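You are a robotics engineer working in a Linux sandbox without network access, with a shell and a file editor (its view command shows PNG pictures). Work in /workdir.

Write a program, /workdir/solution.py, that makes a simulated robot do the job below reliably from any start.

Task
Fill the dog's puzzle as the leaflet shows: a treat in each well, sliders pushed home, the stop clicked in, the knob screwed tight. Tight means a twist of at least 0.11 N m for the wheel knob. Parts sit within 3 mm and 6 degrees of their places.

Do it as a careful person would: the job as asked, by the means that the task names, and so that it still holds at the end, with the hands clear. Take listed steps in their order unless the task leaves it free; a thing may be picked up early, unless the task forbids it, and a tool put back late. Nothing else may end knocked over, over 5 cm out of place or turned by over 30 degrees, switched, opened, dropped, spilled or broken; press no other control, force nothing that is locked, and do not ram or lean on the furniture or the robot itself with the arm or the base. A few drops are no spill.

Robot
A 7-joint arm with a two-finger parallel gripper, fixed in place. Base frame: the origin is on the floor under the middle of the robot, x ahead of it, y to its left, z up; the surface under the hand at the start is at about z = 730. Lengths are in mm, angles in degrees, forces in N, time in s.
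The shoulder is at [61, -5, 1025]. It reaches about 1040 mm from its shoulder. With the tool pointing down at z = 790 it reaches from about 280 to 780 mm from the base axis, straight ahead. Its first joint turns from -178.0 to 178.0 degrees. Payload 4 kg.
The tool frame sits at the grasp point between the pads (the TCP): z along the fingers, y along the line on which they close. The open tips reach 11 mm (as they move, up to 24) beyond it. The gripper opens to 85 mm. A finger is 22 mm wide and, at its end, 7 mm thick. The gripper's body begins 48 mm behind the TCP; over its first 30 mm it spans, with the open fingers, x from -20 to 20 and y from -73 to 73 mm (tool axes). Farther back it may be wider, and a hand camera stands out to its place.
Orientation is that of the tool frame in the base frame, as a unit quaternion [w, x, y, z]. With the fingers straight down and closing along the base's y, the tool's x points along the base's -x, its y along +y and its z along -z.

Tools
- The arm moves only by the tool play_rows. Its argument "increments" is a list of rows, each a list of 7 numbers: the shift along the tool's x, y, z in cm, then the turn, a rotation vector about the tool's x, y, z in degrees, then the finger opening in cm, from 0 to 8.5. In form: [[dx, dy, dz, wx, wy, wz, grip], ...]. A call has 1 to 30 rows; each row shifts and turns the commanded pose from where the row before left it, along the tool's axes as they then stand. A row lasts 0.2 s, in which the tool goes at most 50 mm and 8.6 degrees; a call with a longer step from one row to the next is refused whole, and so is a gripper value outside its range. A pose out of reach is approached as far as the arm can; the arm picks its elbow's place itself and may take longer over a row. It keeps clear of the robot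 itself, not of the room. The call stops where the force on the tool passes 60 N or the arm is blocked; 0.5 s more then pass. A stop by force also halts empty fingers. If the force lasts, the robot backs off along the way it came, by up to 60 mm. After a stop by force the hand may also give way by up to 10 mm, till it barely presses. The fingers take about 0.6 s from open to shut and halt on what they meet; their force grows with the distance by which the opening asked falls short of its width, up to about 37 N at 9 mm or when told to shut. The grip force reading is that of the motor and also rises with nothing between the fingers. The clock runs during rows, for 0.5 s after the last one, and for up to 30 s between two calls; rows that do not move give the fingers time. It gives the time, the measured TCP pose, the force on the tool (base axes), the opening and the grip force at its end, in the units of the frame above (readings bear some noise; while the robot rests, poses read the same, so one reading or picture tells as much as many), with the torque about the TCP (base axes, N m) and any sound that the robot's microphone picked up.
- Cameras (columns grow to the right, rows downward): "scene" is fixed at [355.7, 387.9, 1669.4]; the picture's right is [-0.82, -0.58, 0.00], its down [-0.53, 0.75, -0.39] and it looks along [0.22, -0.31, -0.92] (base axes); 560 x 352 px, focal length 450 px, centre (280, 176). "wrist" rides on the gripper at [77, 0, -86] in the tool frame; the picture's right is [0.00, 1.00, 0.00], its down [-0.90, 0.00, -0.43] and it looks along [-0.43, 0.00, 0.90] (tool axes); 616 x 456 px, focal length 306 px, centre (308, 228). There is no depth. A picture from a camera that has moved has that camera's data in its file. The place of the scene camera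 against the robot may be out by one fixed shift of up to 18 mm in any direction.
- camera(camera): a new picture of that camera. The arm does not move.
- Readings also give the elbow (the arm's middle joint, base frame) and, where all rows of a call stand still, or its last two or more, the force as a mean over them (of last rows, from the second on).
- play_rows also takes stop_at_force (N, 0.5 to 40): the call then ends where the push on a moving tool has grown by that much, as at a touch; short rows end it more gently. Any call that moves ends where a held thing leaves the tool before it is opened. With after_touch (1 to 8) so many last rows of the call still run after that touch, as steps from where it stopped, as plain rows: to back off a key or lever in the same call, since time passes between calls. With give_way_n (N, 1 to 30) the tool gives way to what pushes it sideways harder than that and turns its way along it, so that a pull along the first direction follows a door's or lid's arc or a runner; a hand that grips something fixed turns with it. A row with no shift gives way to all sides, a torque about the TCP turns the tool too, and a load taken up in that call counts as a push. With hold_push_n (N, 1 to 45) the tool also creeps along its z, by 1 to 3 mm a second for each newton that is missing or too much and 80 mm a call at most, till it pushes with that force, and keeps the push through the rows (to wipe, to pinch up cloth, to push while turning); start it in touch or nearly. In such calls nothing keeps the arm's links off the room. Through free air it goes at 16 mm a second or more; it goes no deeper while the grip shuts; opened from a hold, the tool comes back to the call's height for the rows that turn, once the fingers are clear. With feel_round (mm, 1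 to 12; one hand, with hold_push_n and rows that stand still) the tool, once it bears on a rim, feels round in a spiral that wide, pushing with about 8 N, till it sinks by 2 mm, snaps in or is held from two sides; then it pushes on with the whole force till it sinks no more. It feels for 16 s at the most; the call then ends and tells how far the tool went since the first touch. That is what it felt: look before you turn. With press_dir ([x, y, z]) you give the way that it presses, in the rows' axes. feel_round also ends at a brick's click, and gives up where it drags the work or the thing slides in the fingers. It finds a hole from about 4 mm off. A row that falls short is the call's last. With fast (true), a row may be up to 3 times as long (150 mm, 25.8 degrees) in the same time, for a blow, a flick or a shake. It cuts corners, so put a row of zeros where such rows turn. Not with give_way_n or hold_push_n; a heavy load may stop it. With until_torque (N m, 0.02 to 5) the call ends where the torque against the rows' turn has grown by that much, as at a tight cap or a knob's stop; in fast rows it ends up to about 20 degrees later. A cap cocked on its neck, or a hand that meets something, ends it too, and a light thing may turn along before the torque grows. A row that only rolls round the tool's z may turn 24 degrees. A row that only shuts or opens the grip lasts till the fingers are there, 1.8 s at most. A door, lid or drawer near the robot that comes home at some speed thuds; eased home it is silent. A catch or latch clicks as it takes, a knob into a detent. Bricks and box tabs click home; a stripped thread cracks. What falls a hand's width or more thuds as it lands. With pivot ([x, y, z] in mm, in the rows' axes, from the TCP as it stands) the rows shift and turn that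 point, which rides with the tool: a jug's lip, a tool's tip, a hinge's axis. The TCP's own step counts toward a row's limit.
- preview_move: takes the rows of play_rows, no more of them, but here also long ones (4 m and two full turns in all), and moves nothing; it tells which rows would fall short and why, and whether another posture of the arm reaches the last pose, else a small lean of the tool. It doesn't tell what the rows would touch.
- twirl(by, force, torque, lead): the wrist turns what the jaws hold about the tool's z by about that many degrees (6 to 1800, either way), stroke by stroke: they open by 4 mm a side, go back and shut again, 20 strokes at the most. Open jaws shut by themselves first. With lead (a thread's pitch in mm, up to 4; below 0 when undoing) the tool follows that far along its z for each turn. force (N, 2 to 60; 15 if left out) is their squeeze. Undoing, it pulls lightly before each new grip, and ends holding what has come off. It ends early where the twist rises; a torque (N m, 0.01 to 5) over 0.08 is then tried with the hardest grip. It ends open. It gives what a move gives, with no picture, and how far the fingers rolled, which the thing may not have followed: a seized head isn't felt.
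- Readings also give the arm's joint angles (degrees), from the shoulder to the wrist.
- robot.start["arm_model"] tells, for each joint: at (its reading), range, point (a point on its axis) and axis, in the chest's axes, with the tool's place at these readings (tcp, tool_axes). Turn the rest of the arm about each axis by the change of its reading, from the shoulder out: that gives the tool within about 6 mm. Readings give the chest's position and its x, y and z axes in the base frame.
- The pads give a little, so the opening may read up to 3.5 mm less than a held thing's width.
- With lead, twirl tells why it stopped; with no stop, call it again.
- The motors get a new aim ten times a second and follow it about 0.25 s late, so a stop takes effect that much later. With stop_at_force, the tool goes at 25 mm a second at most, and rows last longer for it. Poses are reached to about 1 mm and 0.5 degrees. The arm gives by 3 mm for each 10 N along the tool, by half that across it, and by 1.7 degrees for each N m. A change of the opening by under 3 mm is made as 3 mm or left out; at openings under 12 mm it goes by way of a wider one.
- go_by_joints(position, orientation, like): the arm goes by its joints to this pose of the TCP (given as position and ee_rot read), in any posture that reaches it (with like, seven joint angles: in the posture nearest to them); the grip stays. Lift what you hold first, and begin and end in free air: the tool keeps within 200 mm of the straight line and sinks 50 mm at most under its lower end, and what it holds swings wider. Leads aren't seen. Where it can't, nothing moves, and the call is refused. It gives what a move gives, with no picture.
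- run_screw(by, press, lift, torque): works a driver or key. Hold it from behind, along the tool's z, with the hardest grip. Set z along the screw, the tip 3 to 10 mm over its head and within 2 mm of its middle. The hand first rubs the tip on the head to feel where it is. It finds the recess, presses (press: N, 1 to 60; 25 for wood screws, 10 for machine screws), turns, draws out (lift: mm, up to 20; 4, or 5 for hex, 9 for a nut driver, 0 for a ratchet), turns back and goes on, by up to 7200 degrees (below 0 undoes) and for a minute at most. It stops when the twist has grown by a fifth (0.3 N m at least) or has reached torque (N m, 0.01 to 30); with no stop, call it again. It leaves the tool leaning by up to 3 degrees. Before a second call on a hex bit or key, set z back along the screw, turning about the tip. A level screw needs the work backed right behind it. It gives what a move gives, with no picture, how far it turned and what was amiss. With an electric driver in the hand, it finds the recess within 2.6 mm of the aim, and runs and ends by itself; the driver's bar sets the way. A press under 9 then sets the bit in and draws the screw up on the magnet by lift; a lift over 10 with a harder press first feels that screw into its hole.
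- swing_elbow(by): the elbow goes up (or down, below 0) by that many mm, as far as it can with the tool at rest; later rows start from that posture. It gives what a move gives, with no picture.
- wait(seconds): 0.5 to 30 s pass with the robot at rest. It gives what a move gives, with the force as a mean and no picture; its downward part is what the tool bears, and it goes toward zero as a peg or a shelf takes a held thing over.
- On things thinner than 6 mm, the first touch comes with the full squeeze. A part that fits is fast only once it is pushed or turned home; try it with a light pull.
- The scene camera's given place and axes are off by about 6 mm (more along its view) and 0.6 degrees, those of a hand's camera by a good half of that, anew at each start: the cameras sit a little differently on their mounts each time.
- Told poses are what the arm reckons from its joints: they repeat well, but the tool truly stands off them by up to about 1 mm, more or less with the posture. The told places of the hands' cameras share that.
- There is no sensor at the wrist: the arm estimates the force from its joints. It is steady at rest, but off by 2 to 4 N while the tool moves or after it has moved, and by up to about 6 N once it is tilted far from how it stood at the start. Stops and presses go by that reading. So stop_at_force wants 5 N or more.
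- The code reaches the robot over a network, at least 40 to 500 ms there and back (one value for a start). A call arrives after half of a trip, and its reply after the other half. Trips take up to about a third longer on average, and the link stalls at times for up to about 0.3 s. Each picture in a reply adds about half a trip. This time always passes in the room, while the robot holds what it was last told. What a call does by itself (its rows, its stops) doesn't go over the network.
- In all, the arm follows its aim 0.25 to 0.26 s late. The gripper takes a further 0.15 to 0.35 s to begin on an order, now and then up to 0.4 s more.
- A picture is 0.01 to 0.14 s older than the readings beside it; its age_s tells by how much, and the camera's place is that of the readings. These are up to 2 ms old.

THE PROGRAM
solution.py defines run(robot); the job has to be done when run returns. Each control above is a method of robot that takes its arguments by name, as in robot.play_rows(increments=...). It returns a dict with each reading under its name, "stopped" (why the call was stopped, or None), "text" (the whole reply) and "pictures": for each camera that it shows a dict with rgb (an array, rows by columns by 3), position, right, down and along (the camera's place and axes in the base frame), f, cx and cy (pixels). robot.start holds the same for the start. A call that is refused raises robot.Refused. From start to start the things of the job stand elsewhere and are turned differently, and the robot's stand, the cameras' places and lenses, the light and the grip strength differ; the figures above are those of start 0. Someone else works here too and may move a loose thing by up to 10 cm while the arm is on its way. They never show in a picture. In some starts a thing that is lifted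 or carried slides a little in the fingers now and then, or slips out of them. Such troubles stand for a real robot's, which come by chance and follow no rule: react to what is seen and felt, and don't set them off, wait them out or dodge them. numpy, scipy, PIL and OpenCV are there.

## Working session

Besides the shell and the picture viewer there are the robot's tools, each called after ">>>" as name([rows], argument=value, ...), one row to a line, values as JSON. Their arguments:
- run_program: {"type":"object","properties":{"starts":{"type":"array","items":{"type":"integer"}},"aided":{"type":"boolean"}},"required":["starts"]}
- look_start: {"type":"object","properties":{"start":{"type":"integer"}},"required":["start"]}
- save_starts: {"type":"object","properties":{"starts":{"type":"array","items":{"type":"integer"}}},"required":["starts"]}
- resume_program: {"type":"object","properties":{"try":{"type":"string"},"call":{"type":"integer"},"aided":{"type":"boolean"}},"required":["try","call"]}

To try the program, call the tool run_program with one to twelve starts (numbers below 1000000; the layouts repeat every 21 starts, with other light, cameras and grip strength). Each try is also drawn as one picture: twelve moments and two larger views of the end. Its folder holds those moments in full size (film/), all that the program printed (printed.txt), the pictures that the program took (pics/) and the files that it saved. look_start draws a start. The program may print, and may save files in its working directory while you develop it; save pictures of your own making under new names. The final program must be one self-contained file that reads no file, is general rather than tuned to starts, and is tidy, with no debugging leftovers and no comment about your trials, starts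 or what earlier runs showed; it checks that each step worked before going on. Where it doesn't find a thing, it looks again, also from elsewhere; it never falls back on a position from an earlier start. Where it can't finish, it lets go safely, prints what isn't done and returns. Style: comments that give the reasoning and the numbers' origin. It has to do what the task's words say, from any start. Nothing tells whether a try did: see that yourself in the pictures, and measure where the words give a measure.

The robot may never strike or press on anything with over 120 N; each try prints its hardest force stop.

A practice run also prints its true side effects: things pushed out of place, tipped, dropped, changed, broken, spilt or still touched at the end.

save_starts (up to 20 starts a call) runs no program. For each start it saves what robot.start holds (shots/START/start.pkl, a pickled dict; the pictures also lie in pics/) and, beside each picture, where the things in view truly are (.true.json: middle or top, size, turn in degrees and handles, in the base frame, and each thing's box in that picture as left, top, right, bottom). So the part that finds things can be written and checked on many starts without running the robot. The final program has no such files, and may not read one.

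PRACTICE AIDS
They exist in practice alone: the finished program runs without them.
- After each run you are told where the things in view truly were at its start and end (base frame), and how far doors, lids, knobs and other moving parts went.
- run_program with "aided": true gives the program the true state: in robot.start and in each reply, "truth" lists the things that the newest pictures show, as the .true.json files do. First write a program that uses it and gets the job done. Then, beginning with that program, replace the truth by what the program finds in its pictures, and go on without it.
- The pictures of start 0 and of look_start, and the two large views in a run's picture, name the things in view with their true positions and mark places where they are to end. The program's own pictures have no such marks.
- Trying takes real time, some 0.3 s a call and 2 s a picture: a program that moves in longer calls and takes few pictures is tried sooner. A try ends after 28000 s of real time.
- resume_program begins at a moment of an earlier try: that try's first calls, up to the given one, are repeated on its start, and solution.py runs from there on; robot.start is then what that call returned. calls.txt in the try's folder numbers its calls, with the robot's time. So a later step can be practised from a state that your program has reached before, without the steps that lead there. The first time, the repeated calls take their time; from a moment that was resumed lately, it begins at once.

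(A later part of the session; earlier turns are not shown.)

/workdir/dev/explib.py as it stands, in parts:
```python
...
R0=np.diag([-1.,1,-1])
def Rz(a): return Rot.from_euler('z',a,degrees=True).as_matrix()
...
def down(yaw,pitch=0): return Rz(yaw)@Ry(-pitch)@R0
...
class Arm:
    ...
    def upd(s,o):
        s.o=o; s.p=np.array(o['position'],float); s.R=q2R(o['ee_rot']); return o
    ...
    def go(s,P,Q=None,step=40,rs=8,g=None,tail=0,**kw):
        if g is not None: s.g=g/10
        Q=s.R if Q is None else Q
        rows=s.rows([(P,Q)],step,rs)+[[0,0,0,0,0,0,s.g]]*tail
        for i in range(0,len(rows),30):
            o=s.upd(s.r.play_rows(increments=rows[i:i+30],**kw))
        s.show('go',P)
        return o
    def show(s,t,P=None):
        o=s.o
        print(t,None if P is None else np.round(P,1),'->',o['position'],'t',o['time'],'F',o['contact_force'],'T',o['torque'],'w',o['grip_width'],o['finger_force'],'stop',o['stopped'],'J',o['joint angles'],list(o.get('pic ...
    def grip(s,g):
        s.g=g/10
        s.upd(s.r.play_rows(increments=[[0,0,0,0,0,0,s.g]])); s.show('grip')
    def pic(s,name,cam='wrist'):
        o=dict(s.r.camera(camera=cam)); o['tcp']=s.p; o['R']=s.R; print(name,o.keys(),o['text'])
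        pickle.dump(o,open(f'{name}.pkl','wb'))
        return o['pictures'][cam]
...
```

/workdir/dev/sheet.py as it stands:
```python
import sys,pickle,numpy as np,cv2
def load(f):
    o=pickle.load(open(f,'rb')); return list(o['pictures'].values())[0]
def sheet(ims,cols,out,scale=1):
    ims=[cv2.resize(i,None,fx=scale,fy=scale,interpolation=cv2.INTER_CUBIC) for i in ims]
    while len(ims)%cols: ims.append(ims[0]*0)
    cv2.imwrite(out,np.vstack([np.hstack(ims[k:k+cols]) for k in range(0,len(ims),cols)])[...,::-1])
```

View /workdir/v/a.png

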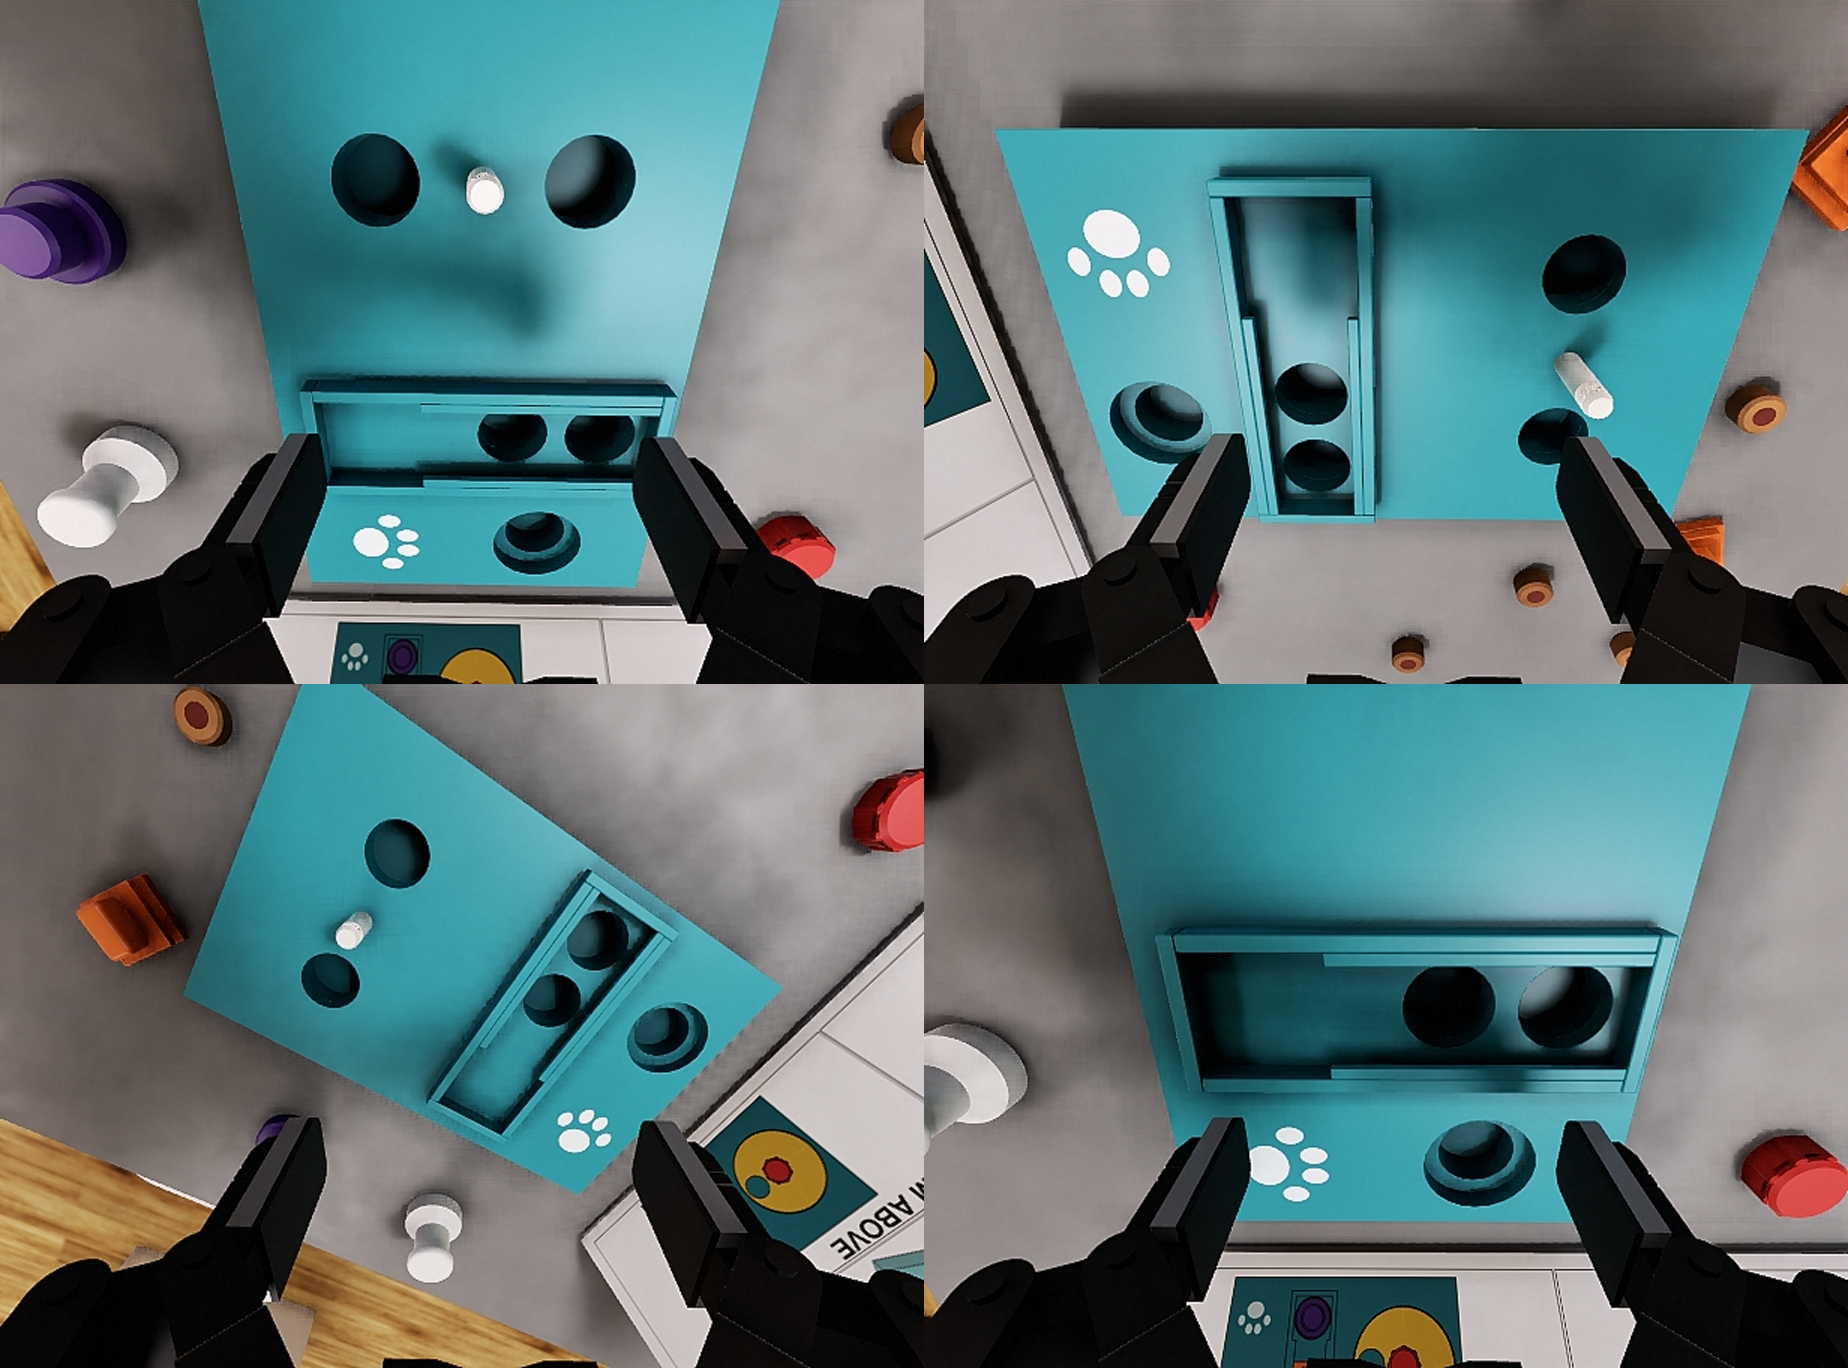

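View /workdir/v/b.png

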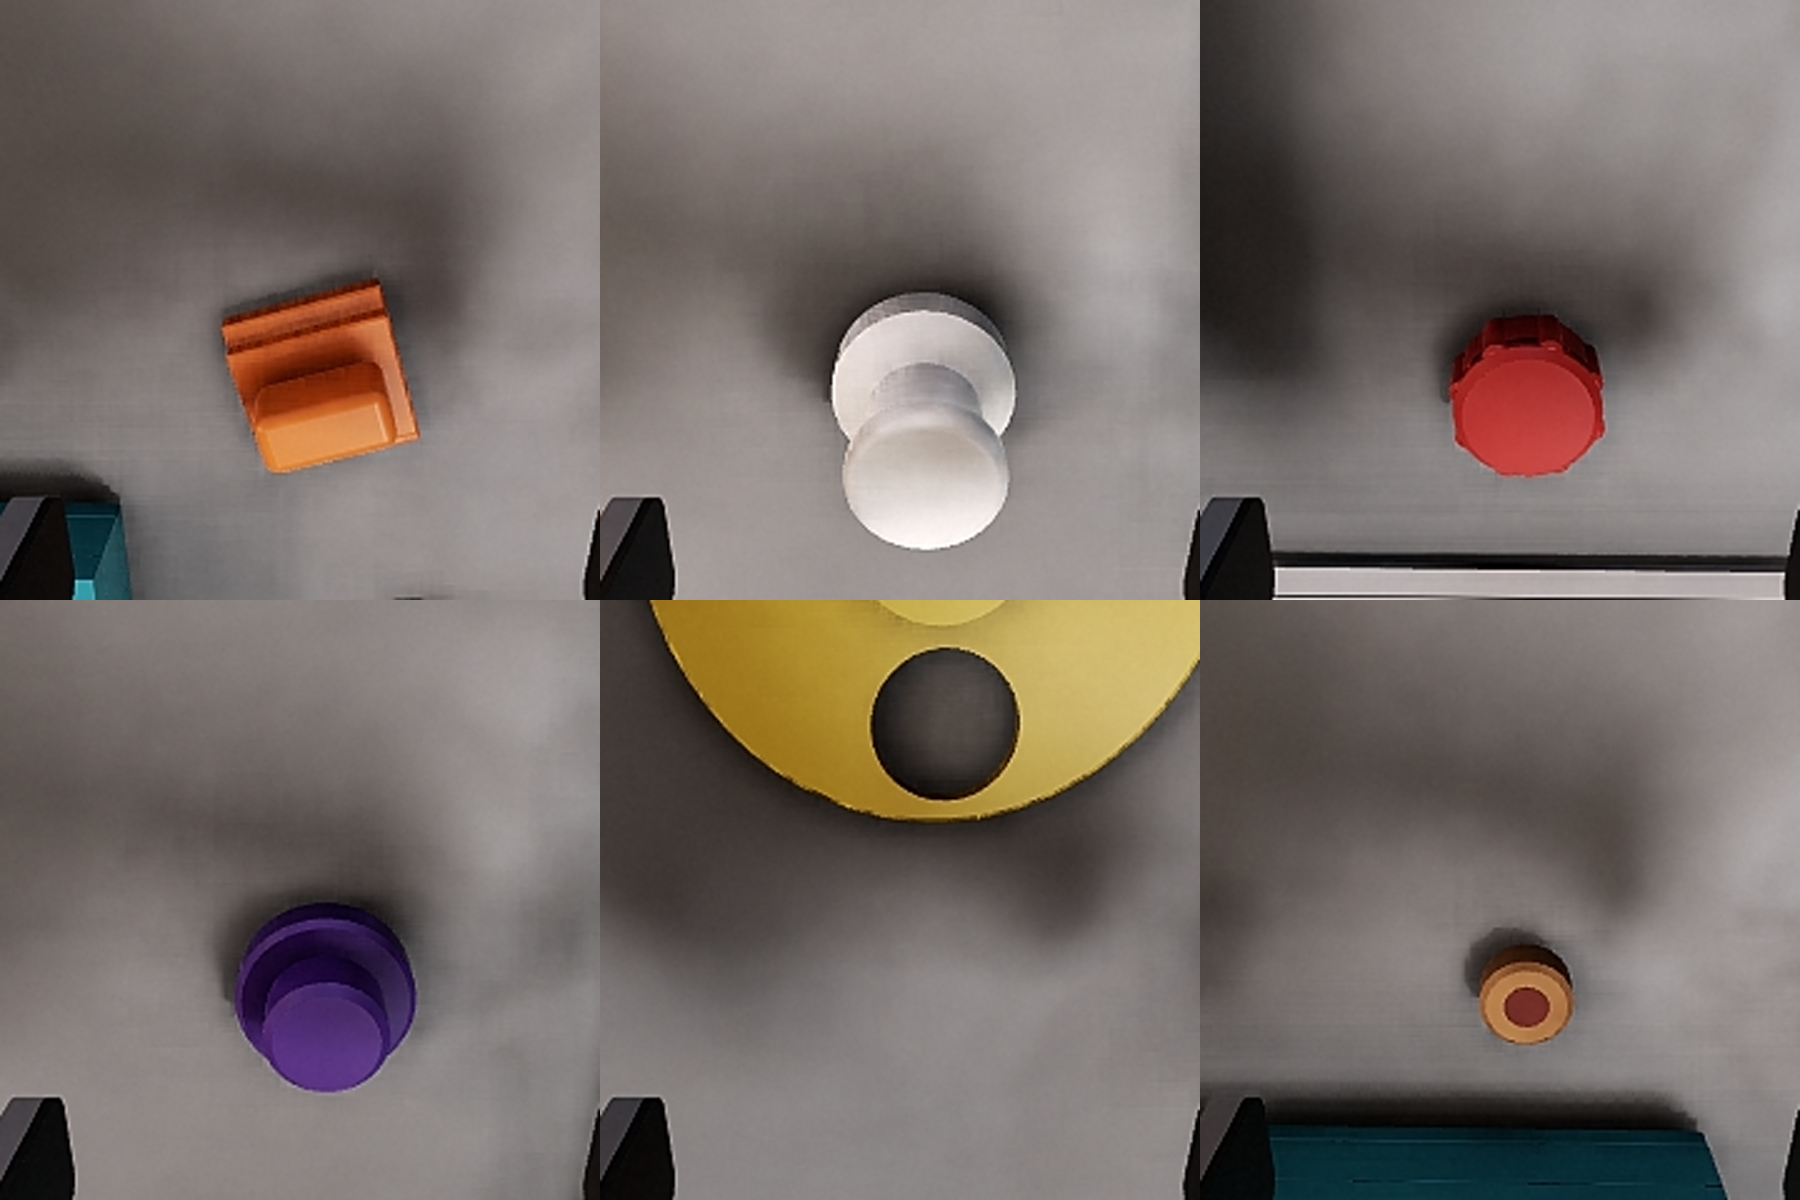

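```bash
cd /workdir; cat >> dev/explib.py <<'EOF'
class Kin:
    def __init__(s,start):
        m=start['arm_model']; s.at=np.array(m['at']); s.pt=np.array(m['point']); s.ax=np.array(m['axis'])
        s.ax/=np.linalg.norm(s.ax,axis=1)[:,None]
        s.tcp=np.array(m['tcp']); s.T=np.array(m['tool_axes']).T
        s.c=np.array(start['chest position']); s.C=np.array(start['chest axes']).T
    def fk(s,q):
        p,R=s.tcp,s.T
        for i in range(6,-1,-1):
            M=Rot.from_rotvec(s.ax[i]*(q[i]-s.at[i]),degrees=True).as_matrix()
            p=s.pt[i]+M@(p-s.pt[i]); R=M@R
        return s.c+s.C@p,s.C@R
    def ik(s,P,Q):
        from scipy.optimize import least_squares
        az=np.degrees(np.arctan2(P[1],P[0]-60)); yaw=np.degrees(np.arctan2(-Q[0,1],Q[1,1]))
        q0=np.array([az,35,0,90,0,55,(yaw-az)%360-180])
        def f(q):
            p,R=s.fk(q); return np.r_[p-P,Rot.from_matrix(R@Q.T).as_rotvec()*200,q[2]]
        r=least_squares(f,q0); return r.x
def gj(a,P,Q):
    q=a.k.ik(np.array(P,float),Q); x=Rot.from_matrix(Q).as_quat()
    a.upd(a.r.go_by_joints(position=[float(v) for v in P],orientation=[float(v) for v in (x[3],x[0],x[1],x[2])],like=[float(v) for v in q]))
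    a.show('gj like %s'%np.round(q),P)
def yawof(R): return np.round(Rot.from_matrix(R@R0.T).as_euler('xyz',degrees=True),2)
EOF
sed -i "s/; print(name,o.keys(),o\['text'\])//" dev/explib.py
cat dev/explib.py > solution.py; cat >> solution.py <<'EOF'
def run(robot):
    a=Arm(robot); a.k=Kin(robot.start)
    T={}
    for t in robot.start['truth']: T.setdefault(t['name'],[]).append(t)
    b=np.array(T['dog puzzle board'][0]['centre'])
    n=0
    for yaw in (30,90,150,-150,-90,-30):
        gj(a,[b[0],b[1],950],down(yaw)); a.pic(f'm{n}'); n+=1
        a.go([b[0],b[1],860],down(yaw)); a.pic(f'm{n}'); n+=1
        a.go([b[0]+40,b[1],815],down(yaw)); a.pic(f'm{n}'); n+=1
        a.go([b[0],b[1],930],down(yaw))
    P=np.array([b[0],b[1],900.])
    for i in range(4): a.go(P,down(-30)); print(yawof(a.R))
    for i in range(3): a.upd(robot.play_rows(increments=[[0,0,0,0,0,0,8.5]]*3)); a.show('zero'); print(yawof(a.R))
    for i in range(4): a.upd(robot.play_rows(increments=[[0.05,0,0,0,0,0,8.5]])); a.show('x.5'); print(yawof(a.R))
    for i in range(2): a.upd(robot.wait(seconds=1)); a.show('wait'); print(yawof(a.R))
    for i in range(4): a.upd(robot.play_rows(increments=[[0,0,0.5,0,0,0,8.5]]*4)); a.show('z20'); print(yawof(a.R))
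    for g in (60,40,30,20,12,0):
        a.grip(g); a.pic(f'g{g}')
    a.grip(85)
    # side views
    a.go([b[0],b[1],950],down(-30))
    for name,c,yaw in [('stop',[502,-187,744],-90),('peg',[619,-196,750],-90),('slider',[383,109,744],106),('slider2',[375,-95,744],-125),('knob',[668,150,740],90),('post',[480,-23,775],-90)]:
        gj(a,[c[0],c[1],960],down(yaw))
        Q=down(yaw,35); cam=np.array(c)-Rz(yaw)@np.array([150,0,-62]); P=cam-Q@np.array([77,0,-86])
        a.go(P+[0,0,100],Q); a.go(P+[0,0,15],Q); a.pic('side_'+name); a.go(P+[0,0,100],Q); a.go([c[0],c[1],960],down(yaw))
EOF
python3 - <<'EOF'
import sys; sys.path.insert(0,'/workdir/dev')
from explib import *
Q=down(0,35); cam=np.array([0,0,744])-np.array([150,0,-62]); print(cam, cam-Q@np.array([77,0,-86]))
EOF
```

```text
[-150    0  806] [-37.59771906   0.         779.71830979]
```

>>> run_program(starts=[3], aided=true)

```text
start 3: the program ran to its end; ended at 195 s after 109 calls; force stops 0; side effects: none; picture: runs/005_start3/film.png
truly, at the start (base frame, mm): dog puzzle board middle [545.0, -23.0, 760.0], turned 0.0 degrees; round dog treat middle [378.0, 13.0, 736.0], turned 168.0 degrees; round dog treat middle [535.0, 203.0, 736.0], turned -28.0 degrees; round dog treat middle [464.0, 137.0, 736.0], turned -99.0 degrees; round dog treat middle [395.0, 195.0, 736.0], turned 145.0 degrees; round dog treat middle [354.0, 230.0, 736.0], turned 83.0 degrees; window wheel middle [534.0, 326.0, 741.0], turned 6.0 degrees; slider middle [383.0, 109.0, 744.0], turned -164.0 degrees; slider middle [375.0, -95.0, 744.0], turned -125.0 degrees; cover peg middle [619.0, -196.0, 753.0], turned 114.0 degrees; wheel knob middle [668.0, 150.0, 739.0], turned 73.0 degrees; track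 stop middle [502.0, -187.0, 744.0], turned 98.0 degrees; puzzle leaflet middle [817.0, 54.0, 863.0], turned -90.0 degrees
truly, at the end (base frame, mm): dog puzzle board middle [545.0, -23.0, 760.0], turned 0.0 degrees; round dog treat middle [378.0, 13.0, 736.0], turned 168.0 degrees; round dog treat middle [535.0, 203.0, 736.0], turned -28.0 degrees; round dog treat middle [464.0, 137.0, 736.0], turned -99.0 degrees; round dog treat middle [395.0, 195.0, 736.0], turned 145.0 degrees; round dog treat middle [354.0, 230.0, 736.0], turned 83.0 degrees; window wheel middle [534.0, 326.0, 741.0], turned 6.0 degrees; slider middle [350.0, 149.0, 744.0], turned -168.0 degrees; slider middle [375.0, -95.0, 744.0], turned -125.0 degrees; cover peg middle [619.0, -196.0, 753.0], turned 114.0 degrees; wheel knob middle [668.0, 150.0, 739.0], turned 73.0 degrees; track stop middle [502.0, -187.0, 744.0], turned 98.0 degrees; puzzle leaflet middle [817.0, 54.0, 863.0], turned -90.0 degrees
T [-0.09, -0.12, 0.05] w 85.3 0.1 stop None J [-19.5, 8.9, -2.9, 114.1, 0.7, 56.9, 71.1] []
go [396.6 -64.2 879.7] -> [396.6, -64.6, 879.7] t 152.6 F [1.1, 0.5, -0.8] T [-0.31, 0.05, 0.04] w 85.3 0.1 stop None J [12.1, 34.8, 2.7, 104.2, 24.2, 69.0, 31.1] []
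go [396.6 -64.2 794.7] -> [397.1, -63.9, 794.2] t 154.2 F [0.2, 0.0, -0.1] T [-0.13, -0.1, 0.19] w 85.3 0.0 stop None J [12.6, 44.7, 3.4, 106.6, 25.9, 57.7, 25.8] []
go [396.6 -64.2 879.7] -> [395.7, -64.2, 880.8] t 156.5 F [-0.8, -0.3, -0.3] T [-0.23, -0.24, 0.1] w 85.3 0.1 stop None J [11.8, 34.3, 2.3, 104.6, 24.4, 68.7, 31.0] []
go [375 -95 960] -> [374.5, -94.4, 959.2] t 158.4 F [0.0, 0.2, -0.9] T [-0.12, -0.09, 0.05] w 85.3 0.0 stop None J [-17.2, 8.8, -0.3, 114.4, 0.0, 56.6, 72.0] []
gj like [  14.   48.    0.   48.    0.   84. -104.] [668 150 960] -> [668.7, 149.9, 960.0] t 168.3 F [-0.7, 0.1, 0.4] T [-0.19, -0.32, -0.05] w 85.3 0.0 stop None J [14.0, 48.5, 0.7, 47.7, -0.6, 84.0, -103.3] []
go [668.  112.4 875.7] -> [667.3, 111.9, 875.5] t 170.3 F [-0.2, 1.1, 0.8] T [-0.26, -0.22, -0.12] w 85.3 0.1 stop None J [-13.7, 53.8, -16.2, 65.9, -24.0, 65.6, -75.3] []
go [668.  112.4 790.7] -> [668.1, 113.5, 790.2] t 171.8 F [-1.3, 0.2, 0.5] T [-0.12, -0.34, -0.24] w 85.3 0.0 stop None J [-14.4, 61.4, -17.5, 67.7, -23.5, 57.9, -71.0] []
go [668.  112.4 875.7] -> [668.0, 111.8, 876.4] t 173.9 F [-0.3, 0.9, 1.2] T [-0.19, -0.27, -0.25] w 85.3 0.1 stop None J [-13.9, 54.1, -16.6, 65.3, -23.6, 66.0, -75.8] []
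go [668 150 960] -> [668.7, 151.2, 959.5] t 175.9 F [-0.1, -0.5, 0.3] T [-0.02, -0.22, -0.1] w 85.3 0.1 stop None J [14.4, 48.6, 1.5, 47.5, -0.9, 84.1, -103.5] []
gj like [-3. 20. -0. 98.  0. 61. 93.] [480 -23 960] -> [480.0, -23.0, 959.7] t 187.0 F [-1.2, 1.4, -0.5] T [-0.25, -0.31, 0.14] w 85.3 0.0 stop None J [-3.7, 20.0, -0.4, 98.7, -0.1, 61.1, 93.5] []
go [480.   14.6 910.7] -> [480.2, 14.4, 911.1] t 188.8 F [-0.3, -0.6, -0.9] T [-0.24, -0.16, 0.16] w 85.3 0.1 stop None J [29.4, 33.2, 7.6, 99.3, 30.7, 66.0, 49.8] []
go [480.   14.6 825.7] -> [479.4, 14.6, 825.3] t 190.4 F [-1.0, -1.2, -0.4] T [0.04, -0.22, 0.36] w 85.3 0.1 stop None J [30.8, 42.2, 9.3, 103.3, 32.4, 54.5, 43.7] []
go [480.   14.6 910.7] -> [479.6, 14.7, 910.9] t 192.5 F [1.3, 0.7, -1.9] T [-0.42, 0.03, -0.02] w 85.3 0.1 stop None J [29.8, 32.9, 8.0, 99.8, 30.6, 65.4, 50.1] []
go [480 -23 960] -> [481.1, -23.4, 960.0] t 194.4 F [-0.6, -0.3, 0.0] T [0.0, -0.14, -0.03] w 85.3 0.1 stop None J [-4.4, 20.1, -1.2, 98.5, 0.3, 61.2, 93.0] []
```

```bash
cd /workdir; cut -c1-250 runs/005_start3/printed.txt | sed 's/ stop None//; s/ \[\]$//' | head -100
```

```text
gj like [  -3.   29.    0.   87.    0.   65. -147.] [545. -23. 950.] -> [545.0, -22.8, 949.6] t 2.8 F [0.0, -0.3, -0.1] T [-0.08, -0.21, 0.02] w 85.3 0.0 J [-1.5, 28.7, 2.3, 86.7, -1.4, 64.7, -145.8]
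go [545. -23. 860.] -> [545.4, -23.9, 860.6] t 4.9 F [-1.0, 0.1, 1.6] T [-0.13, -0.31, 0.07] w 85.3 0.1 J [-0.7, 35.1, 3.2, 94.2, -2.1, 50.8, -145.4]
go [585. -23. 815.] -> [584.7, -22.6, 813.8] t 6.7 F [0.1, -0.2, 0.8] T [-0.07, -0.07, 0.01] w 85.3 0.2 J [-1.3, 43.4, 2.0, 87.8, -1.5, 49.0, -146.3]
go [545. -23. 930.] -> [544.7, -23.6, 930.7] t 9.2 F [-0.4, 0.6, -0.3] T [-0.12, -0.23, -0.1] w 85.3 0.0 J [-0.7, 29.7, 3.4, 88.8, -1.9, 61.6, -145.4]
gj like [ -3.  29.   0.  87.   0.  65. -87.] [545. -23. 950.] -> [545.5, -23.2, 950.0] t 13.3 F [-1.0, 0.0, -1.0] T [-0.13, -0.24, -0.05] w 85.3 0.0 J [-2.6, 28.7, 0.6, 86.7, -0.5, 64.7, -86.6]
go [545. -23. 860.] -> [544.1, -22.9, 859.5] t 15.4 F [-1.3, -0.3, -0.3] T [-0.13, -0.33, 0.07] w 85.3 0.1 J [-2.2, 35.2, 1.1, 94.2, -1.0, 50.7, -86.1]
go [585. -23. 815.] -> [585.6, -23.4, 815.9] t 17.4 F [-0.4, -0.3, -0.2] T [-0.05, -0.22, -0.04] w 85.3 0.1 J [-1.4, 43.3, 1.8, 87.6, -1.2, 49.1, -86.5]
go [545. -23. 930.] -> [543.7, -22.8, 929.7] t 19.6 F [-1.0, -0.2, 0.0] T [-0.16, -0.26, -0.02] w 85.3 0.0 J [-1.0, 29.6, 2.6, 89.2, -1.3, 61.2, -86.0]
gj like [ -3.  29.  -0.  87.   0.  65. -27.] [545. -23. 950.] -> [545.1, -22.9, 950.0] t 23.8 F [-0.8, -1.6, -0.6] T [0.19, -0.11, 0.02] w 85.3 0.0 J [-2.7, 28.6, 0.4, 86.7, -0.4, 64.7, -26.9]
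go [545. -23. 860.] -> [544.9, -23.0, 859.6] t 25.9 F [-1.0, 0.4, 0.8] T [-0.17, -0.29, 0.09] w 85.3 0.0 J [-2.5, 35.1, 0.5, 94.3, -0.3, 50.4, -26.5]
go [585. -23. 815.] -> [584.9, -23.8, 815.1] t 27.7 F [-0.1, -0.5, -0.4] T [-0.04, -0.2, 0.22] w 85.3 0.1 J [-2.2, 43.2, 0.9, 87.9, -0.7, 48.9, -26.9]
go [545. -23. 930.] -> [545.4, -23.1, 930.8] t 30.0 F [-0.1, -0.6, -0.7] T [0.07, -0.14, -0.11] w 85.3 0.1 J [-2.1, 29.7, 1.1, 88.8, -0.5, 61.4, -26.8]
gj like [-3. 29. -0. 87.  0. 65. 33.] [545. -23. 950.] -> [544.8, -23.2, 950.2] t 34.1 F [-0.6, 0.0, 0.0] T [-0.21, -0.17, -0.02] w 85.3 0.1 J [-3.7, 28.5, -1.5, 86.9, 1.1, 64.4, 31.8]
go [545. -23. 860.] -> [545.0, -22.7, 859.3] t 36.2 F [1.1, 0.4, -0.2] T [-0.19, 0.07, 0.11] w 85.3 0.0 J [-4.3, 35.5, -1.9, 93.8, 0.9, 51.1, 32.1]
go [585. -23. 815.] -> [585.3, -22.3, 815.2] t 38.2 F [-1.2, -0.2, 0.8] T [-0.18, -0.31, -0.03] w 85.3 0.1 J [-3.3, 43.4, -1.4, 87.6, 1.5, 49.1, 31.7]
go [545. -23. 930.] -> [544.5, -23.6, 930.9] t 40.6 F [-0.7, 1.0, 0.1] T [-0.36, -0.24, -0.02] w 85.3 0.1 J [-3.3, 29.8, -0.6, 88.7, 0.4, 61.6, 32.4]
gj like [-3. 29.  0. 87.  0. 65. 93.] [545. -23. 950.] -> [544.9, -23.1, 950.7] t 44.6 F [-0.5, -0.3, -0.3] T [-0.09, -0.22, -0.05] w 85.3 0.2 J [-4.9, 28.6, -3.0, 86.8, 1.5, 64.6, 91.7]
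go [545. -23. 860.] -> [544.9, -22.9, 858.7] t 46.7 F [-0.2, -0.7, 0.8] T [0.03, -0.37, 0.06] w 85.3 0.2 J [-3.8, 35.3, -1.5, 94.2, 1.0, 50.5, 92.1]
go [585. -23. 815.] -> [584.6, -23.2, 815.7] t 48.7 F [-1.1, -0.6, -0.2] T [-0.1, -0.22, 0.1] w 85.3 0.1 J [-3.1, 43.4, -1.1, 87.4, 1.4, 49.5, 91.0]
go [545. -23. 930.] -> [544.9, -23.3, 930.3] t 51.1 F [-0.1, -0.6, -0.3] T [-0.09, -0.2, 0.07] w 85.3 0.0 J [-4.7, 29.7, -2.7, 89.0, 1.4, 61.0, 91.7]
gj like [ -3.  29.  -0.  87.   0.  65. 153.] [545. -23. 950.] -> [545.5, -23.1, 949.8] t 55.2 F [-1.3, 0.0, -0.4] T [-0.02, -0.46, 0.03] w 85.3 0.0 J [-4.7, 28.7, -2.7, 86.8, 1.3, 64.4, 151.6]
go [545. -23. 860.] -> [544.5, -23.4, 860.4] t 57.4 F [-0.1, 0.7, 0.3] T [-0.09, -0.17, -0.07] w 85.3 0.0 J [-3.6, 35.2, -1.3, 94.1, 1.4, 50.8, 151.9]
go [585. -23. 815.] -> [585.5, -22.6, 814.7] t 59.2 F [-1.1, -0.6, 0.6] T [0.02, -0.39, 0.1] w 85.3 0.1 J [-3.9, 43.6, -1.9, 87.2, 1.3, 49.5, 151.5]
go [545. -23. 930.] -> [543.0, -22.9, 930.2] t 61.5 F [-0.2, -0.2, 0.4] T [-0.14, -0.13, 0.02] w 85.3 0.0 J [-3.8, 29.3, -1.7, 89.6, 1.2, 60.5, 151.9]
go [545. -23. 900.] -> [544.9, -22.9, 899.0] t 62.6 F [-0.1, 0.7, 0.5] T [-0.2, -0.2, 0.12] w 85.3 0.1 J [-4.2, 32.2, -2.0, 91.1, 1.3, 56.9, 151.9]
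[ -0.14   0.08 -29.91]
go [545. -23. 900.] -> [545.1, -22.7, 900.6] t 63.7 F [0.3, 0.8, 0.4] T [-0.16, -0.21, -0.05] w 85.3 0.0 J [-4.1, 32.0, -2.0, 91.2, 1.3, 56.9, 151.9]
[  0.     0.   -29.91]
go [545. -23. 900.] -> [545.0, -22.7, 900.3] t 64.7 F [0.4, 0.8, 0.2] T [-0.16, -0.19, -0.05] w 85.3 0.0 J [-4.1, 32.0, -2.0, 91.2, 1.3, 56.9, 151.9]
[  0.     0.   -29.91]
go [545. -23. 900.] -> [546.0, -23.2, 900.4] t 65.8 F [0.1, 0.6, 0.2] T [-0.28, -0.09, -0.03] w 85.3 0.0 J [-4.1, 32.1, -1.9, 91.0, 1.2, 57.0, 151.5]
[  0.     0.   -30.38]
zero None -> [546.0, -23.2, 900.4] t 67.3 F [0.2, 0.7, 0.3] T [-0.29, -0.07, -0.03] w 85.3 0.1 J [-4.1, 32.1, -1.9, 91.0, 1.2, 57.0, 151.5]
[  0.     0.   -30.38]
zero None -> [546.0, -23.3, 900.4] t 68.8 F [0.2, 0.7, 0.2] T [-0.3, -0.08, -0.03] w 85.3 0.0 J [-4.1, 32.1, -1.9, 91.0, 1.2, 57.0, 151.5]
[  0.     0.   -30.38]
zero None -> [546.0, -23.2, 900.4] t 70.4 F [0.0, 0.7, 0.3] T [-0.29, -0.11, -0.03] w 85.3 0.1 J [-4.1, 32.1, -1.9, 91.0, 1.2, 57.0, 151.5]
[  0.     0.   -30.38]
x.5 None -> [544.8, -22.9, 900.3] t 71.5 F [0.4, 0.1, 0.2] T [-0.11, -0.12, 0.03] w 85.3 0.1 J [-4.1, 32.0, -1.9, 91.2, 1.2, 56.9, 151.4]
[  0.     0.   -30.38]
x.5 None -> [544.9, -23.0, 900.3] t 72.6 F [0.3, 0.2, 0.3] T [-0.13, -0.15, 0.04] w 85.3 0.1 J [-4.1, 32.0, -1.9, 91.2, 1.2, 56.9, 151.4]
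[  0.     0.   -30.38]
x.5 None -> [544.1, -22.6, 900.3] t 73.7 F [0.3, 0.4, 0.3] T [-0.16, -0.11, -0.02] w 85.3 0.1 J [-4.1, 31.9, -1.9, 91.4, 1.2, 56.8, 151.4]
[  0.     0.   -30.38]
x.5 None -> [544.1, -22.7, 900.2] t 74.8 F [0.1, 0.2, 0.1] T [-0.13, -0.13, -0.03] w 85.3 0.0 J [-4.1, 31.9, -1.9, 91.4, 1.2, 56.8, 151.4]
[  0.     0.   -30.38]
wait None -> [544.1, -22.7, 900.2] t 76.7 F [0.3, 0.5, 0.4] T [-0.17, -0.11, -0.03] w 85.3 0.1 J [-4.1, 31.9, -1.9, 91.4, 1.2, 56.8, 151.4]
[  0.     0.   -30.38]
wait None -> [544.1, -22.7, 900.2] t 78.6 F [0.2, 0.6, 0.5] T [-0.18, -0.12, -0.03] w 85.3 0.1 J [-4.1, 31.9, -1.9, 91.4, 1.2, 56.8, 151.4]
[  0.     0.   -30.38]
z20 None -> [543.4, -21.9, 879.6] t 80.3 F [0.1, -0.3, 0.5] T [-0.06, -0.1, 0.11] w 85.3 0.0 J [-4.1, 33.5, -2.1, 93.0, 1.5, 53.6, 151.1]
[-3.000e-02  1.100e-01 -3.038e+01]
z20 None -> [544.0, -22.1, 860.0] t 82.0 F [-0.8, 0.2, -0.6] T [-0.18, -0.26, 0.01] w 85.3 0.1 J [-4.2, 35.2, -2.3, 94.2, 1.7, 50.7, 150.9]
[-3.000e-02  1.100e-01 -3.038e+01]
z20 None -> [543.7, -22.0, 840.1] t 83.9 F [-0.1, 0.9, 0.0] T [-0.24, -0.15, 0.09] w 85.3 0.1 J [-4.3, 37.0, -2.4, 95.4, 2.0, 47.8, 150.7]
[-3.000e-02  1.100e-01 -3.038e+01]
z20 None -> [543.4, -22.6, 819.9] t 85.6 F [0.4, 0.2, 1.3] T [-0.01, -0.13, 0.14] w 85.3 0.0 J [-3.7, 38.8, -1.3, 96.6, 1.2, 44.7, 151.5]
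[-3.000e-02  1.100e-01 -3.038e+01]
grip None -> [543.3, -22.2, 819.8] t 87.3 F [0.5, 0.1, 1.3] T [0.01, -0.11, 0.15] w 60.1 0.0 J [-3.6, 38.8, -1.3, 96.6, 1.2, 44.7, 151.4]
grip None -> [543.3, -22.2, 819.8] t 89.4 F [0.5, 0.2, 1.3] T [0.0, -0.11, 0.15] w 40.3 0.1 J [-3.6, 38.8, -1.3, 96.6, 1.2, 44.7, 151.4]
grip None -> [543.3, -22.2, 819.8] t 91.3 F [0.6, 0.2, 1.1] T [0.0, -0.1, 0.15] w 30.4 0.1 J [-3.6, 38.8, -1.3, 96.6, 1.2, 44.7, 151.4]
grip None -> [543.3, -22.3, 819.8] t 93.2 F [0.6, 0.2, 1.3] T [0.0, -0.09, 0.14] w 20.4 0.1 J [-3.6, 38.8, -1.3, 96.6, 1.2, 44.7, 151.4]
grip None -> [543.3, -22.2, 819.8] t 95.6 F [0.5, 0.1, 1.3] T [0.02, -0.1, 0.15] w 12.4 0.0 J [-3.6, 38.8, -1.3, 96.6, 1.2, 44.7, 151.4]
grip None -> [543.3, -22.3, 819.8] t 97.7 F [0.5, 0.3, 1.3] T [-0.01, -0.1, 0.14] w 0.0 24.3 J [-3.6, 38.8, -1.3, 96.6, 1.2, 44.7, 151.4]
grip None -> [543.3, -22.2, 819.8] t 100.1 F [0.3, 0.1, 1.4] T [0.01, -0.13, 0.15] w 85.3 0.0 J [-3.6, 38.8, -1.3, 96.6, 1.2, 44.7, 151.4]
go [545. -23. 950.] -> [545.3, -23.6, 950.6] t 101.9 F [-0.7, 0.1, 0.7] T [-0.14, -0.2, 0.02] w 85.3 0.0 J [-5.2, 28.8, -3.4, 86.4, 1.5, 64.9, 151.7]
gj like [-23.  27.  -0.  87.   0.  66. 113.] [ 502 -187  960] -> [501.8, -187.4, 959.5] t 104.9 F [-0.4, 1.4, -0.6] T [-0.28, -0.16, -0.05] w 85.3 0.1 J [-22.9, 27.4, 0.4, 86.9, -0.3, 65.8, 113.6]
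go [ 502.  -149.4  879.7] -> [502.7, -149.7, 880.9] t 106.8 F [0.7, -1.3, 0.1] T [0.07, -0.07, 0.02] w 85.3 0.0 J [15.0, 35.0, 17.0, 105.0, 35.3, 47.7, 63.3]
go [ 502.  -149.4  794.7] -> [502.3, -148.9, 793.7] t 108.3 F [0.0, -1.1, -2.3] T [-0.23, -0.14, 0.3] w 85.3 0.0 J [16.2, 45.6, 18.7, 107.7, 38.5, 36.7, 54.4]
go [ 502.  -149.4  879.7] -> [501.3, -149.7, 880.6] t 110.5 F [0.4, -1.8, -0.6] T [0.03, -0.11, 0.19] w 85.3 0.1 J [14.5, 34.5, 16.1, 105.8, 36.5, 47.3, 62.7]
go [ 502 -187  960] -> [501.8, -185.9, 959.5] t 112.4 F [-0.9, 1.1, 0.1] T [-0.21, -0.18, 0.04] w 85.3 0.1 J [-23.9, 27.3, -1.6, 87.2, 1.1, 65.4, 111.8]
gj like [-19.  43.  -0.  59.   0.  78. 109.] [ 619 -196  960] -> [619.0, -195.5, 959.8] t 114.7 F [0.3, 0.2, 0.2] T [-0.18, -0.07, 0.08] w 85.3 0.0 J [-20.2, 42.7, -1.8, 59.2, 1.4, 78.3, 108.7]
go [ 619.  -158.4  885.7] -> [619.5, -158.9, 886.7] t 116.6 F [0.5, -0.5, -0.3] T [-0.16, -0.1, 0.23] w 85.3 0.1 J [11.3, 46.3, 17.4, 79.2, 26.7, 58.4, 75.8]
go [ 619.  -158.4  800.7] -> [619.0, -158.6, 799.1] t 118.1 F [-0.4, -0.6, 0.3] T [-0.08, -0.14, 0.28] w 85.3 0.1 J [11.7, 54.0, 17.7, 82.5, 28.1, 48.9, 69.7]
go [ 619.  -158.4  885.7] -> [618.8, -158.5, 886.8] t 120.5 F [-0.2, 0.7, -0.6] T [-0.2, -0.08, 0.12] w 85.3 0.0 J [10.7, 45.8, 16.3, 79.8, 27.7, 58.1, 75.4]
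go [ 619 -196  960] -> [619.5, -195.8, 959.5] t 122.6 F [-0.7, -0.2, 0.1] T [-0.09, -0.09, 0.06] w 85.3 0.0 J [-20.2, 42.6, -1.9, 59.5, 1.4, 77.7, 108.6]
gj like [ 18.  10.  -0. 112.   0.  57. -92.] [383 109 960] -> [382.8, 109.1, 960.1] t 133.8 F [-0.1, -0.1, 0.3] T [0.09, -0.13, 0.11] w 85.3 0.0 J [20.5, 10.3, 2.5, 112.2, -0.6, 57.6, -91.6]
go [393.4  72.9 879.7] -> [394.1, 73.1, 879.9] t 135.7 F [-1.0, -0.1, 0.8] T [-0.17, -0.29, -0.22] w 85.3 0.2 J [-23.2, 31.0, -12.2, 113.8, -29.3, 57.1, -41.2]
go [393.4  72.9 794.7] -> [392.5, 72.7, 794.6] t 137.2 F [-1.5, 1.1, 0.8] T [-0.29, -0.33, -0.15] w 85.3 0.0 J [-23.5, 42.4, -12.5, 116.7, -32.1, 44.3, -33.8]
go [393.4  72.9 879.7] -> [393.2, 72.2, 879.4] t 139.3 F [-1.4, -0.3, -1.0] T [0.09, -0.45, -0.41] w 85.3 0.1 J [-22.9, 30.7, -11.3, 114.3, -29.9, 56.9, -40.3]
go [383 109 960] -> [383.3, 109.1, 960.8] t 141.4 F [-1.9, -0.7, -0.3] T [-0.01, -0.41, -0.03] w 85.3 0.0 J [19.4, 10.5, 1.4, 111.9, -0.5, 57.9, -91.9]
gj like [-17.   9.  -0. 114.   0.  57.  72.] [375 -95 960] -> [374.7, -94.8, 960.1] t 150.7 F [0.0, -0.2, -1.2] T [-0.09, -0.12, 0.05] w 85.3 0.1 J [-19.5, 8.9, -2.9, 114.1, 0.7, 56.9, 71.1]
go [396.6 -64.2 879.7] -> [396.6, -64.6, 879.7] t 152.6 F [1.1, 0.5, -0.8] T [-0.31, 0.05, 0.04] w 85.3 0.1 J [12.1, 34.8, 2.7, 104.2, 24.2, 69.0, 31.1]
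go [396.6 -64.2 794.7] -> [397.1, -63.9, 794.2] t 154.2 F [0.2, 0.0, -0.1] T [-0.13, -0.1, 0.19] w 85.3 0.0 J [12.6, 44.7, 3.4, 106.6, 25.9, 57.7, 25.8]
go [396.6 -64.2 879.7] -> [395.7, -64.2, 880.8] t 156.5 F [-0.8, -0.3, -0.3] T [-0.23, -0.24, 0.1] w 85.3 0.1 J [11.8, 34.3, 2.3, 104.6, 24.4, 68.7, 31.0]
go [375 -95 960] -> [374.5, -94.4, 959.2] t 158.4 F [0.0, 0.2, -0.9] T [-0.12, -0.09, 0.05] w 85.3 0.0 J [-17.2, 8.8, -0.3, 114.4, 0.0, 56.6, 72.0]
gj like [  14.   48.    0.   48.    0.   84. -104.] [668 150 960] -> [668.7, 149.9, 960.0] t 168.3 F [-0.7, 0.1, 0.4] T [-0.19, -0.32, -0.05] w 85.3 0.0 J [14.0, 48.5, 0.7, 47.7, -0.6, 84.0, -103.3]
go [668.  112.4 875.7] -> [667.3, 111.9, 875.5] t 170.3 F [-0.2, 1.1, 0.8] T [-0.26, -0.22, -0.12] w 85.3 0.1 J [-13.7, 53.8, -16.2, 65.9, -24.0, 65.6, -75.3]
go [668.  112.4 790.7] -> [668.1, 113.5, 790.2] t 171.8 F [-1.3, 0.2, 0.5] T [-0.12, -0.34, -0.24] w 85.3 0.0 J [-14.4, 61.4, -17.5, 67.7, -23.5, 57.9, -71.0]
go [668.  112.4 875.7] -> [668.0, 111.8, 876.4] t 173.9 F [-0.3, 0.9, 1.2] T [-0.19, -0.27, -0.25] w 85.3 0.1 J [-13.9, 54.1, -16.6, 65.3, -23.6, 66.0, -75.8]
go [668 150 960] -> [668.7, 151.2, 959.5] t 175.9 F [-0.1, -0.5, 0.3] T [-0.02, -0.22, -0.1] w 85.3 0.1 J [14.4, 48.6, 1.5, 47.5, -0.9, 84.1, -103.5]
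gj like [-3. 20. -0. 98.  0. 61. 93.] [480 -23 960] -> [480.0, -23.0, 959.7] t 187.0 F [-1.2, 1.4, -0.5] T [-0.25, -0.31, 0.14] w 85.3 0.0 J [-3.7, 20.0, -0.4, 98.7, -0.1, 61.1, 93.5]
go [480.   14.6 910.7] -> [480.2, 14.4, 911.1] t 188.8 F [-0.3, -0.6, -0.9] T [-0.24, -0.16, 0.16] w 85.3 0.1 J [29.4, 33.2, 7.6, 99.3, 30.7, 66.0, 49.8]
go [480.   14.6 825.7] -> [479.4, 14.6, 825.3] t 190.4 F [-1.0, -1.2, -0.4] T [0.04, -0.22, 0.36] w 85.3 0.1 J [30.8, 42.2, 9.3, 103.3, 32.4, 54.5, 43.7]
go [480.   14.6 910.7] -> [479.6, 14.7, 910.9] t 192.5 F [1.3, 0.7, -1.9] T [-0.42, 0.03, -0.02] w 85.3 0.1 J [29.8, 32.9, 8.0, 99.8, 30.6, 65.4, 50.1]
go [480 -23 960] -> [481.1, -23.4, 960.0] t 194.4 F [-0.6, -0.3, 0.0] T [0.0, -0.14, -0.03] w 85.3 0.1 J [-4.4, 20.1, -1.2, 98.5, 0.3, 61.2, 93.0]
```

```bash
cd /workdir; python3 -c "
import sys; sys.path.insert(0,'dev')
from sheet import *
d='runs/005_start3/'
sheet([load(d+f'side_{i}.pkl')['rgb'][100:280,208:408][::-1,::-1] for i in ['stop','peg','slider','slider2','knob','post']],3,'v/b.png',3)
"
```

```text
(no output)
```

View /workdir/v/b.png

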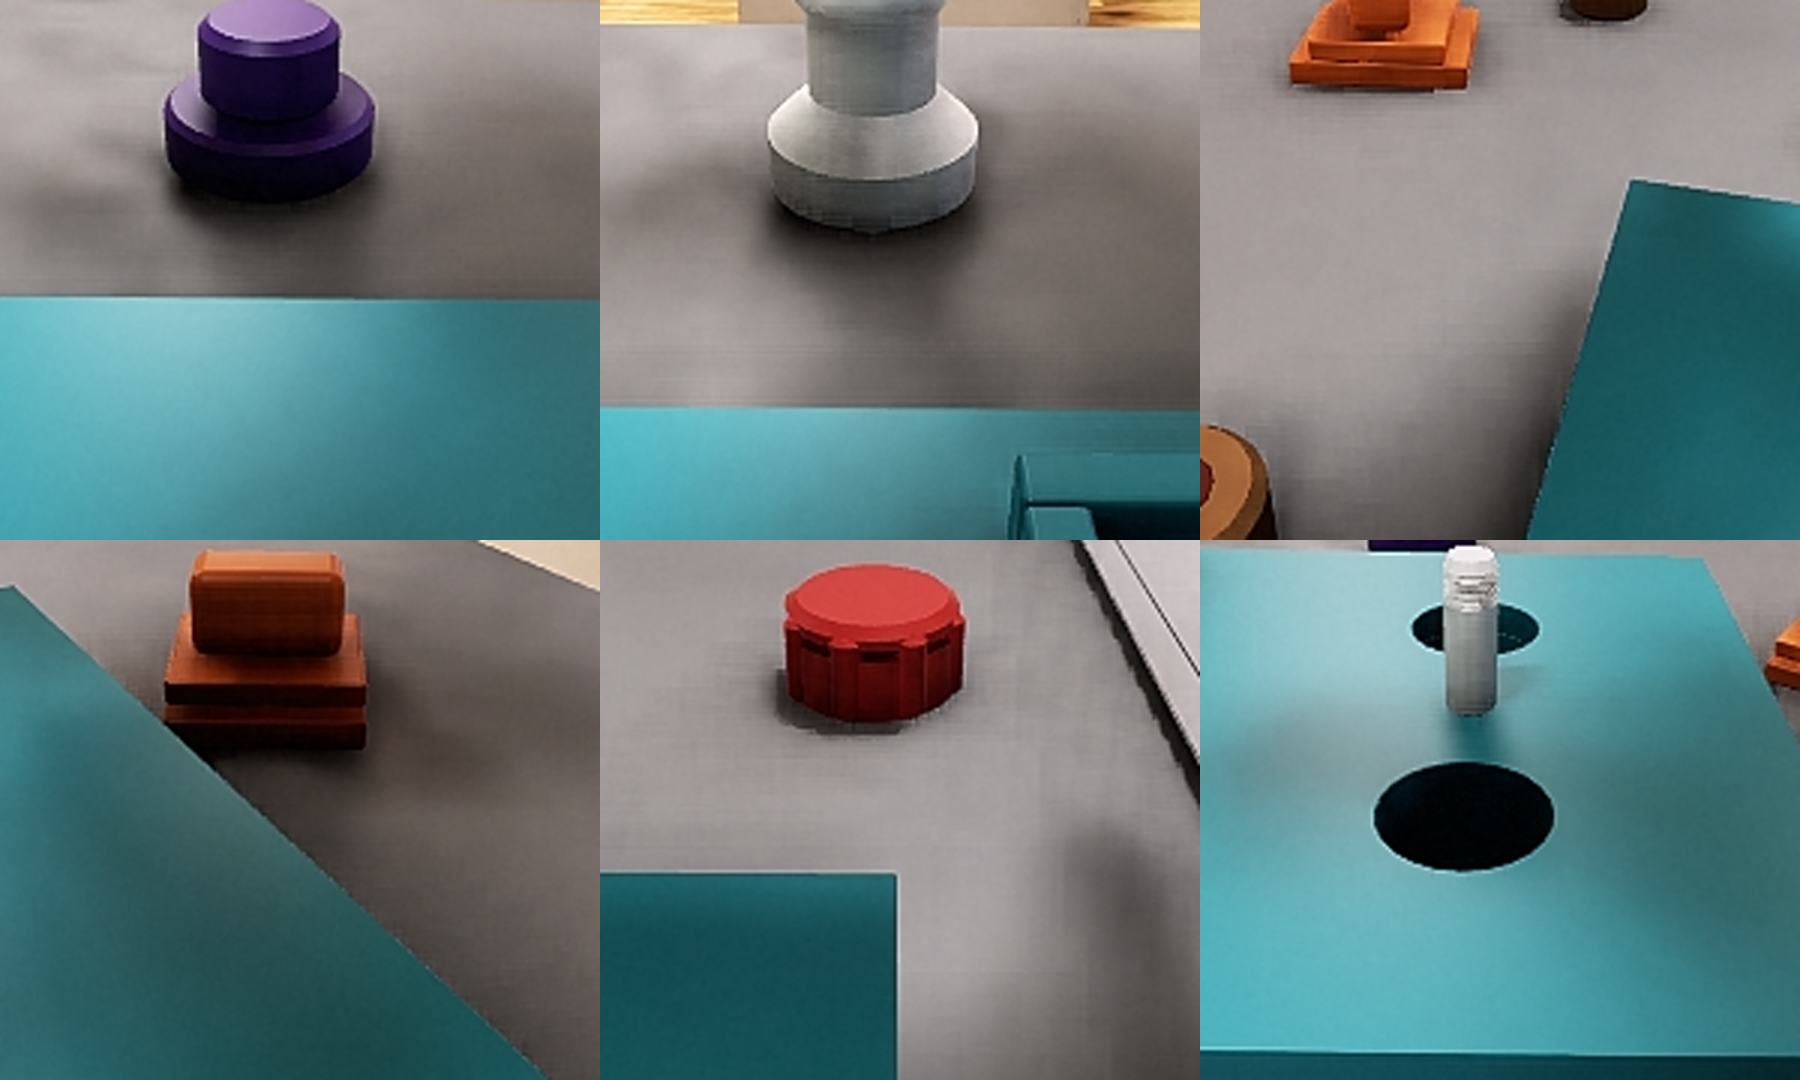

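```bash
cd /workdir; cat >> dev/sheet.py <<'EOF'
def proj(pic,P):
    d=np.asarray(P,float)-pic['position']; z=d@pic['along']
    return np.stack([pic['cx']+pic['f']*(d@pic['right'])/z,pic['cy']+pic['f']*(d@pic['down'])/z],-1)
def ortho(pic,c,z,w,h,s):
    xs=(np.arange(int(w*s))/s-w/2); ys=(h/2-np.arange(int(h*s))/s)
    X,Y=np.meshgrid(xs+c[0],ys+c[1]); uv=proj(pic,np.stack([X,Y,X*0+z],-1)).astype(np.float32)-0.5
    return cv2.remap(pic['rgb'],uv[...,0],uv[...,1],cv2.INTER_CUBIC)
EOF
python3 -c "
import sys; sys.path.insert(0,'dev')
from sheet import *
d='runs/005_start3/'
ims=[]
for i in [4,13,1,10]:
    im=ortho(load(d+f'm{i}.pkl'),(545,-23),754,280,190,3.2).copy()
    for x in range(-140,140,10): cv2.line(im,(int((x+140)*3.2),0),(int((x+140)*3.2),12 if x%50 else 608),(255,255,0),1)
    for y in range(-90,95,10): cv2.line(im,(0,int((95-y)*3.2)),(12 if y%50 else 896,int((95-y)*3.2)),(255,255,0),1)
    ims.append(im)
sheet(ims,2,'v/a.png')
"
```

```text
(no output)
```

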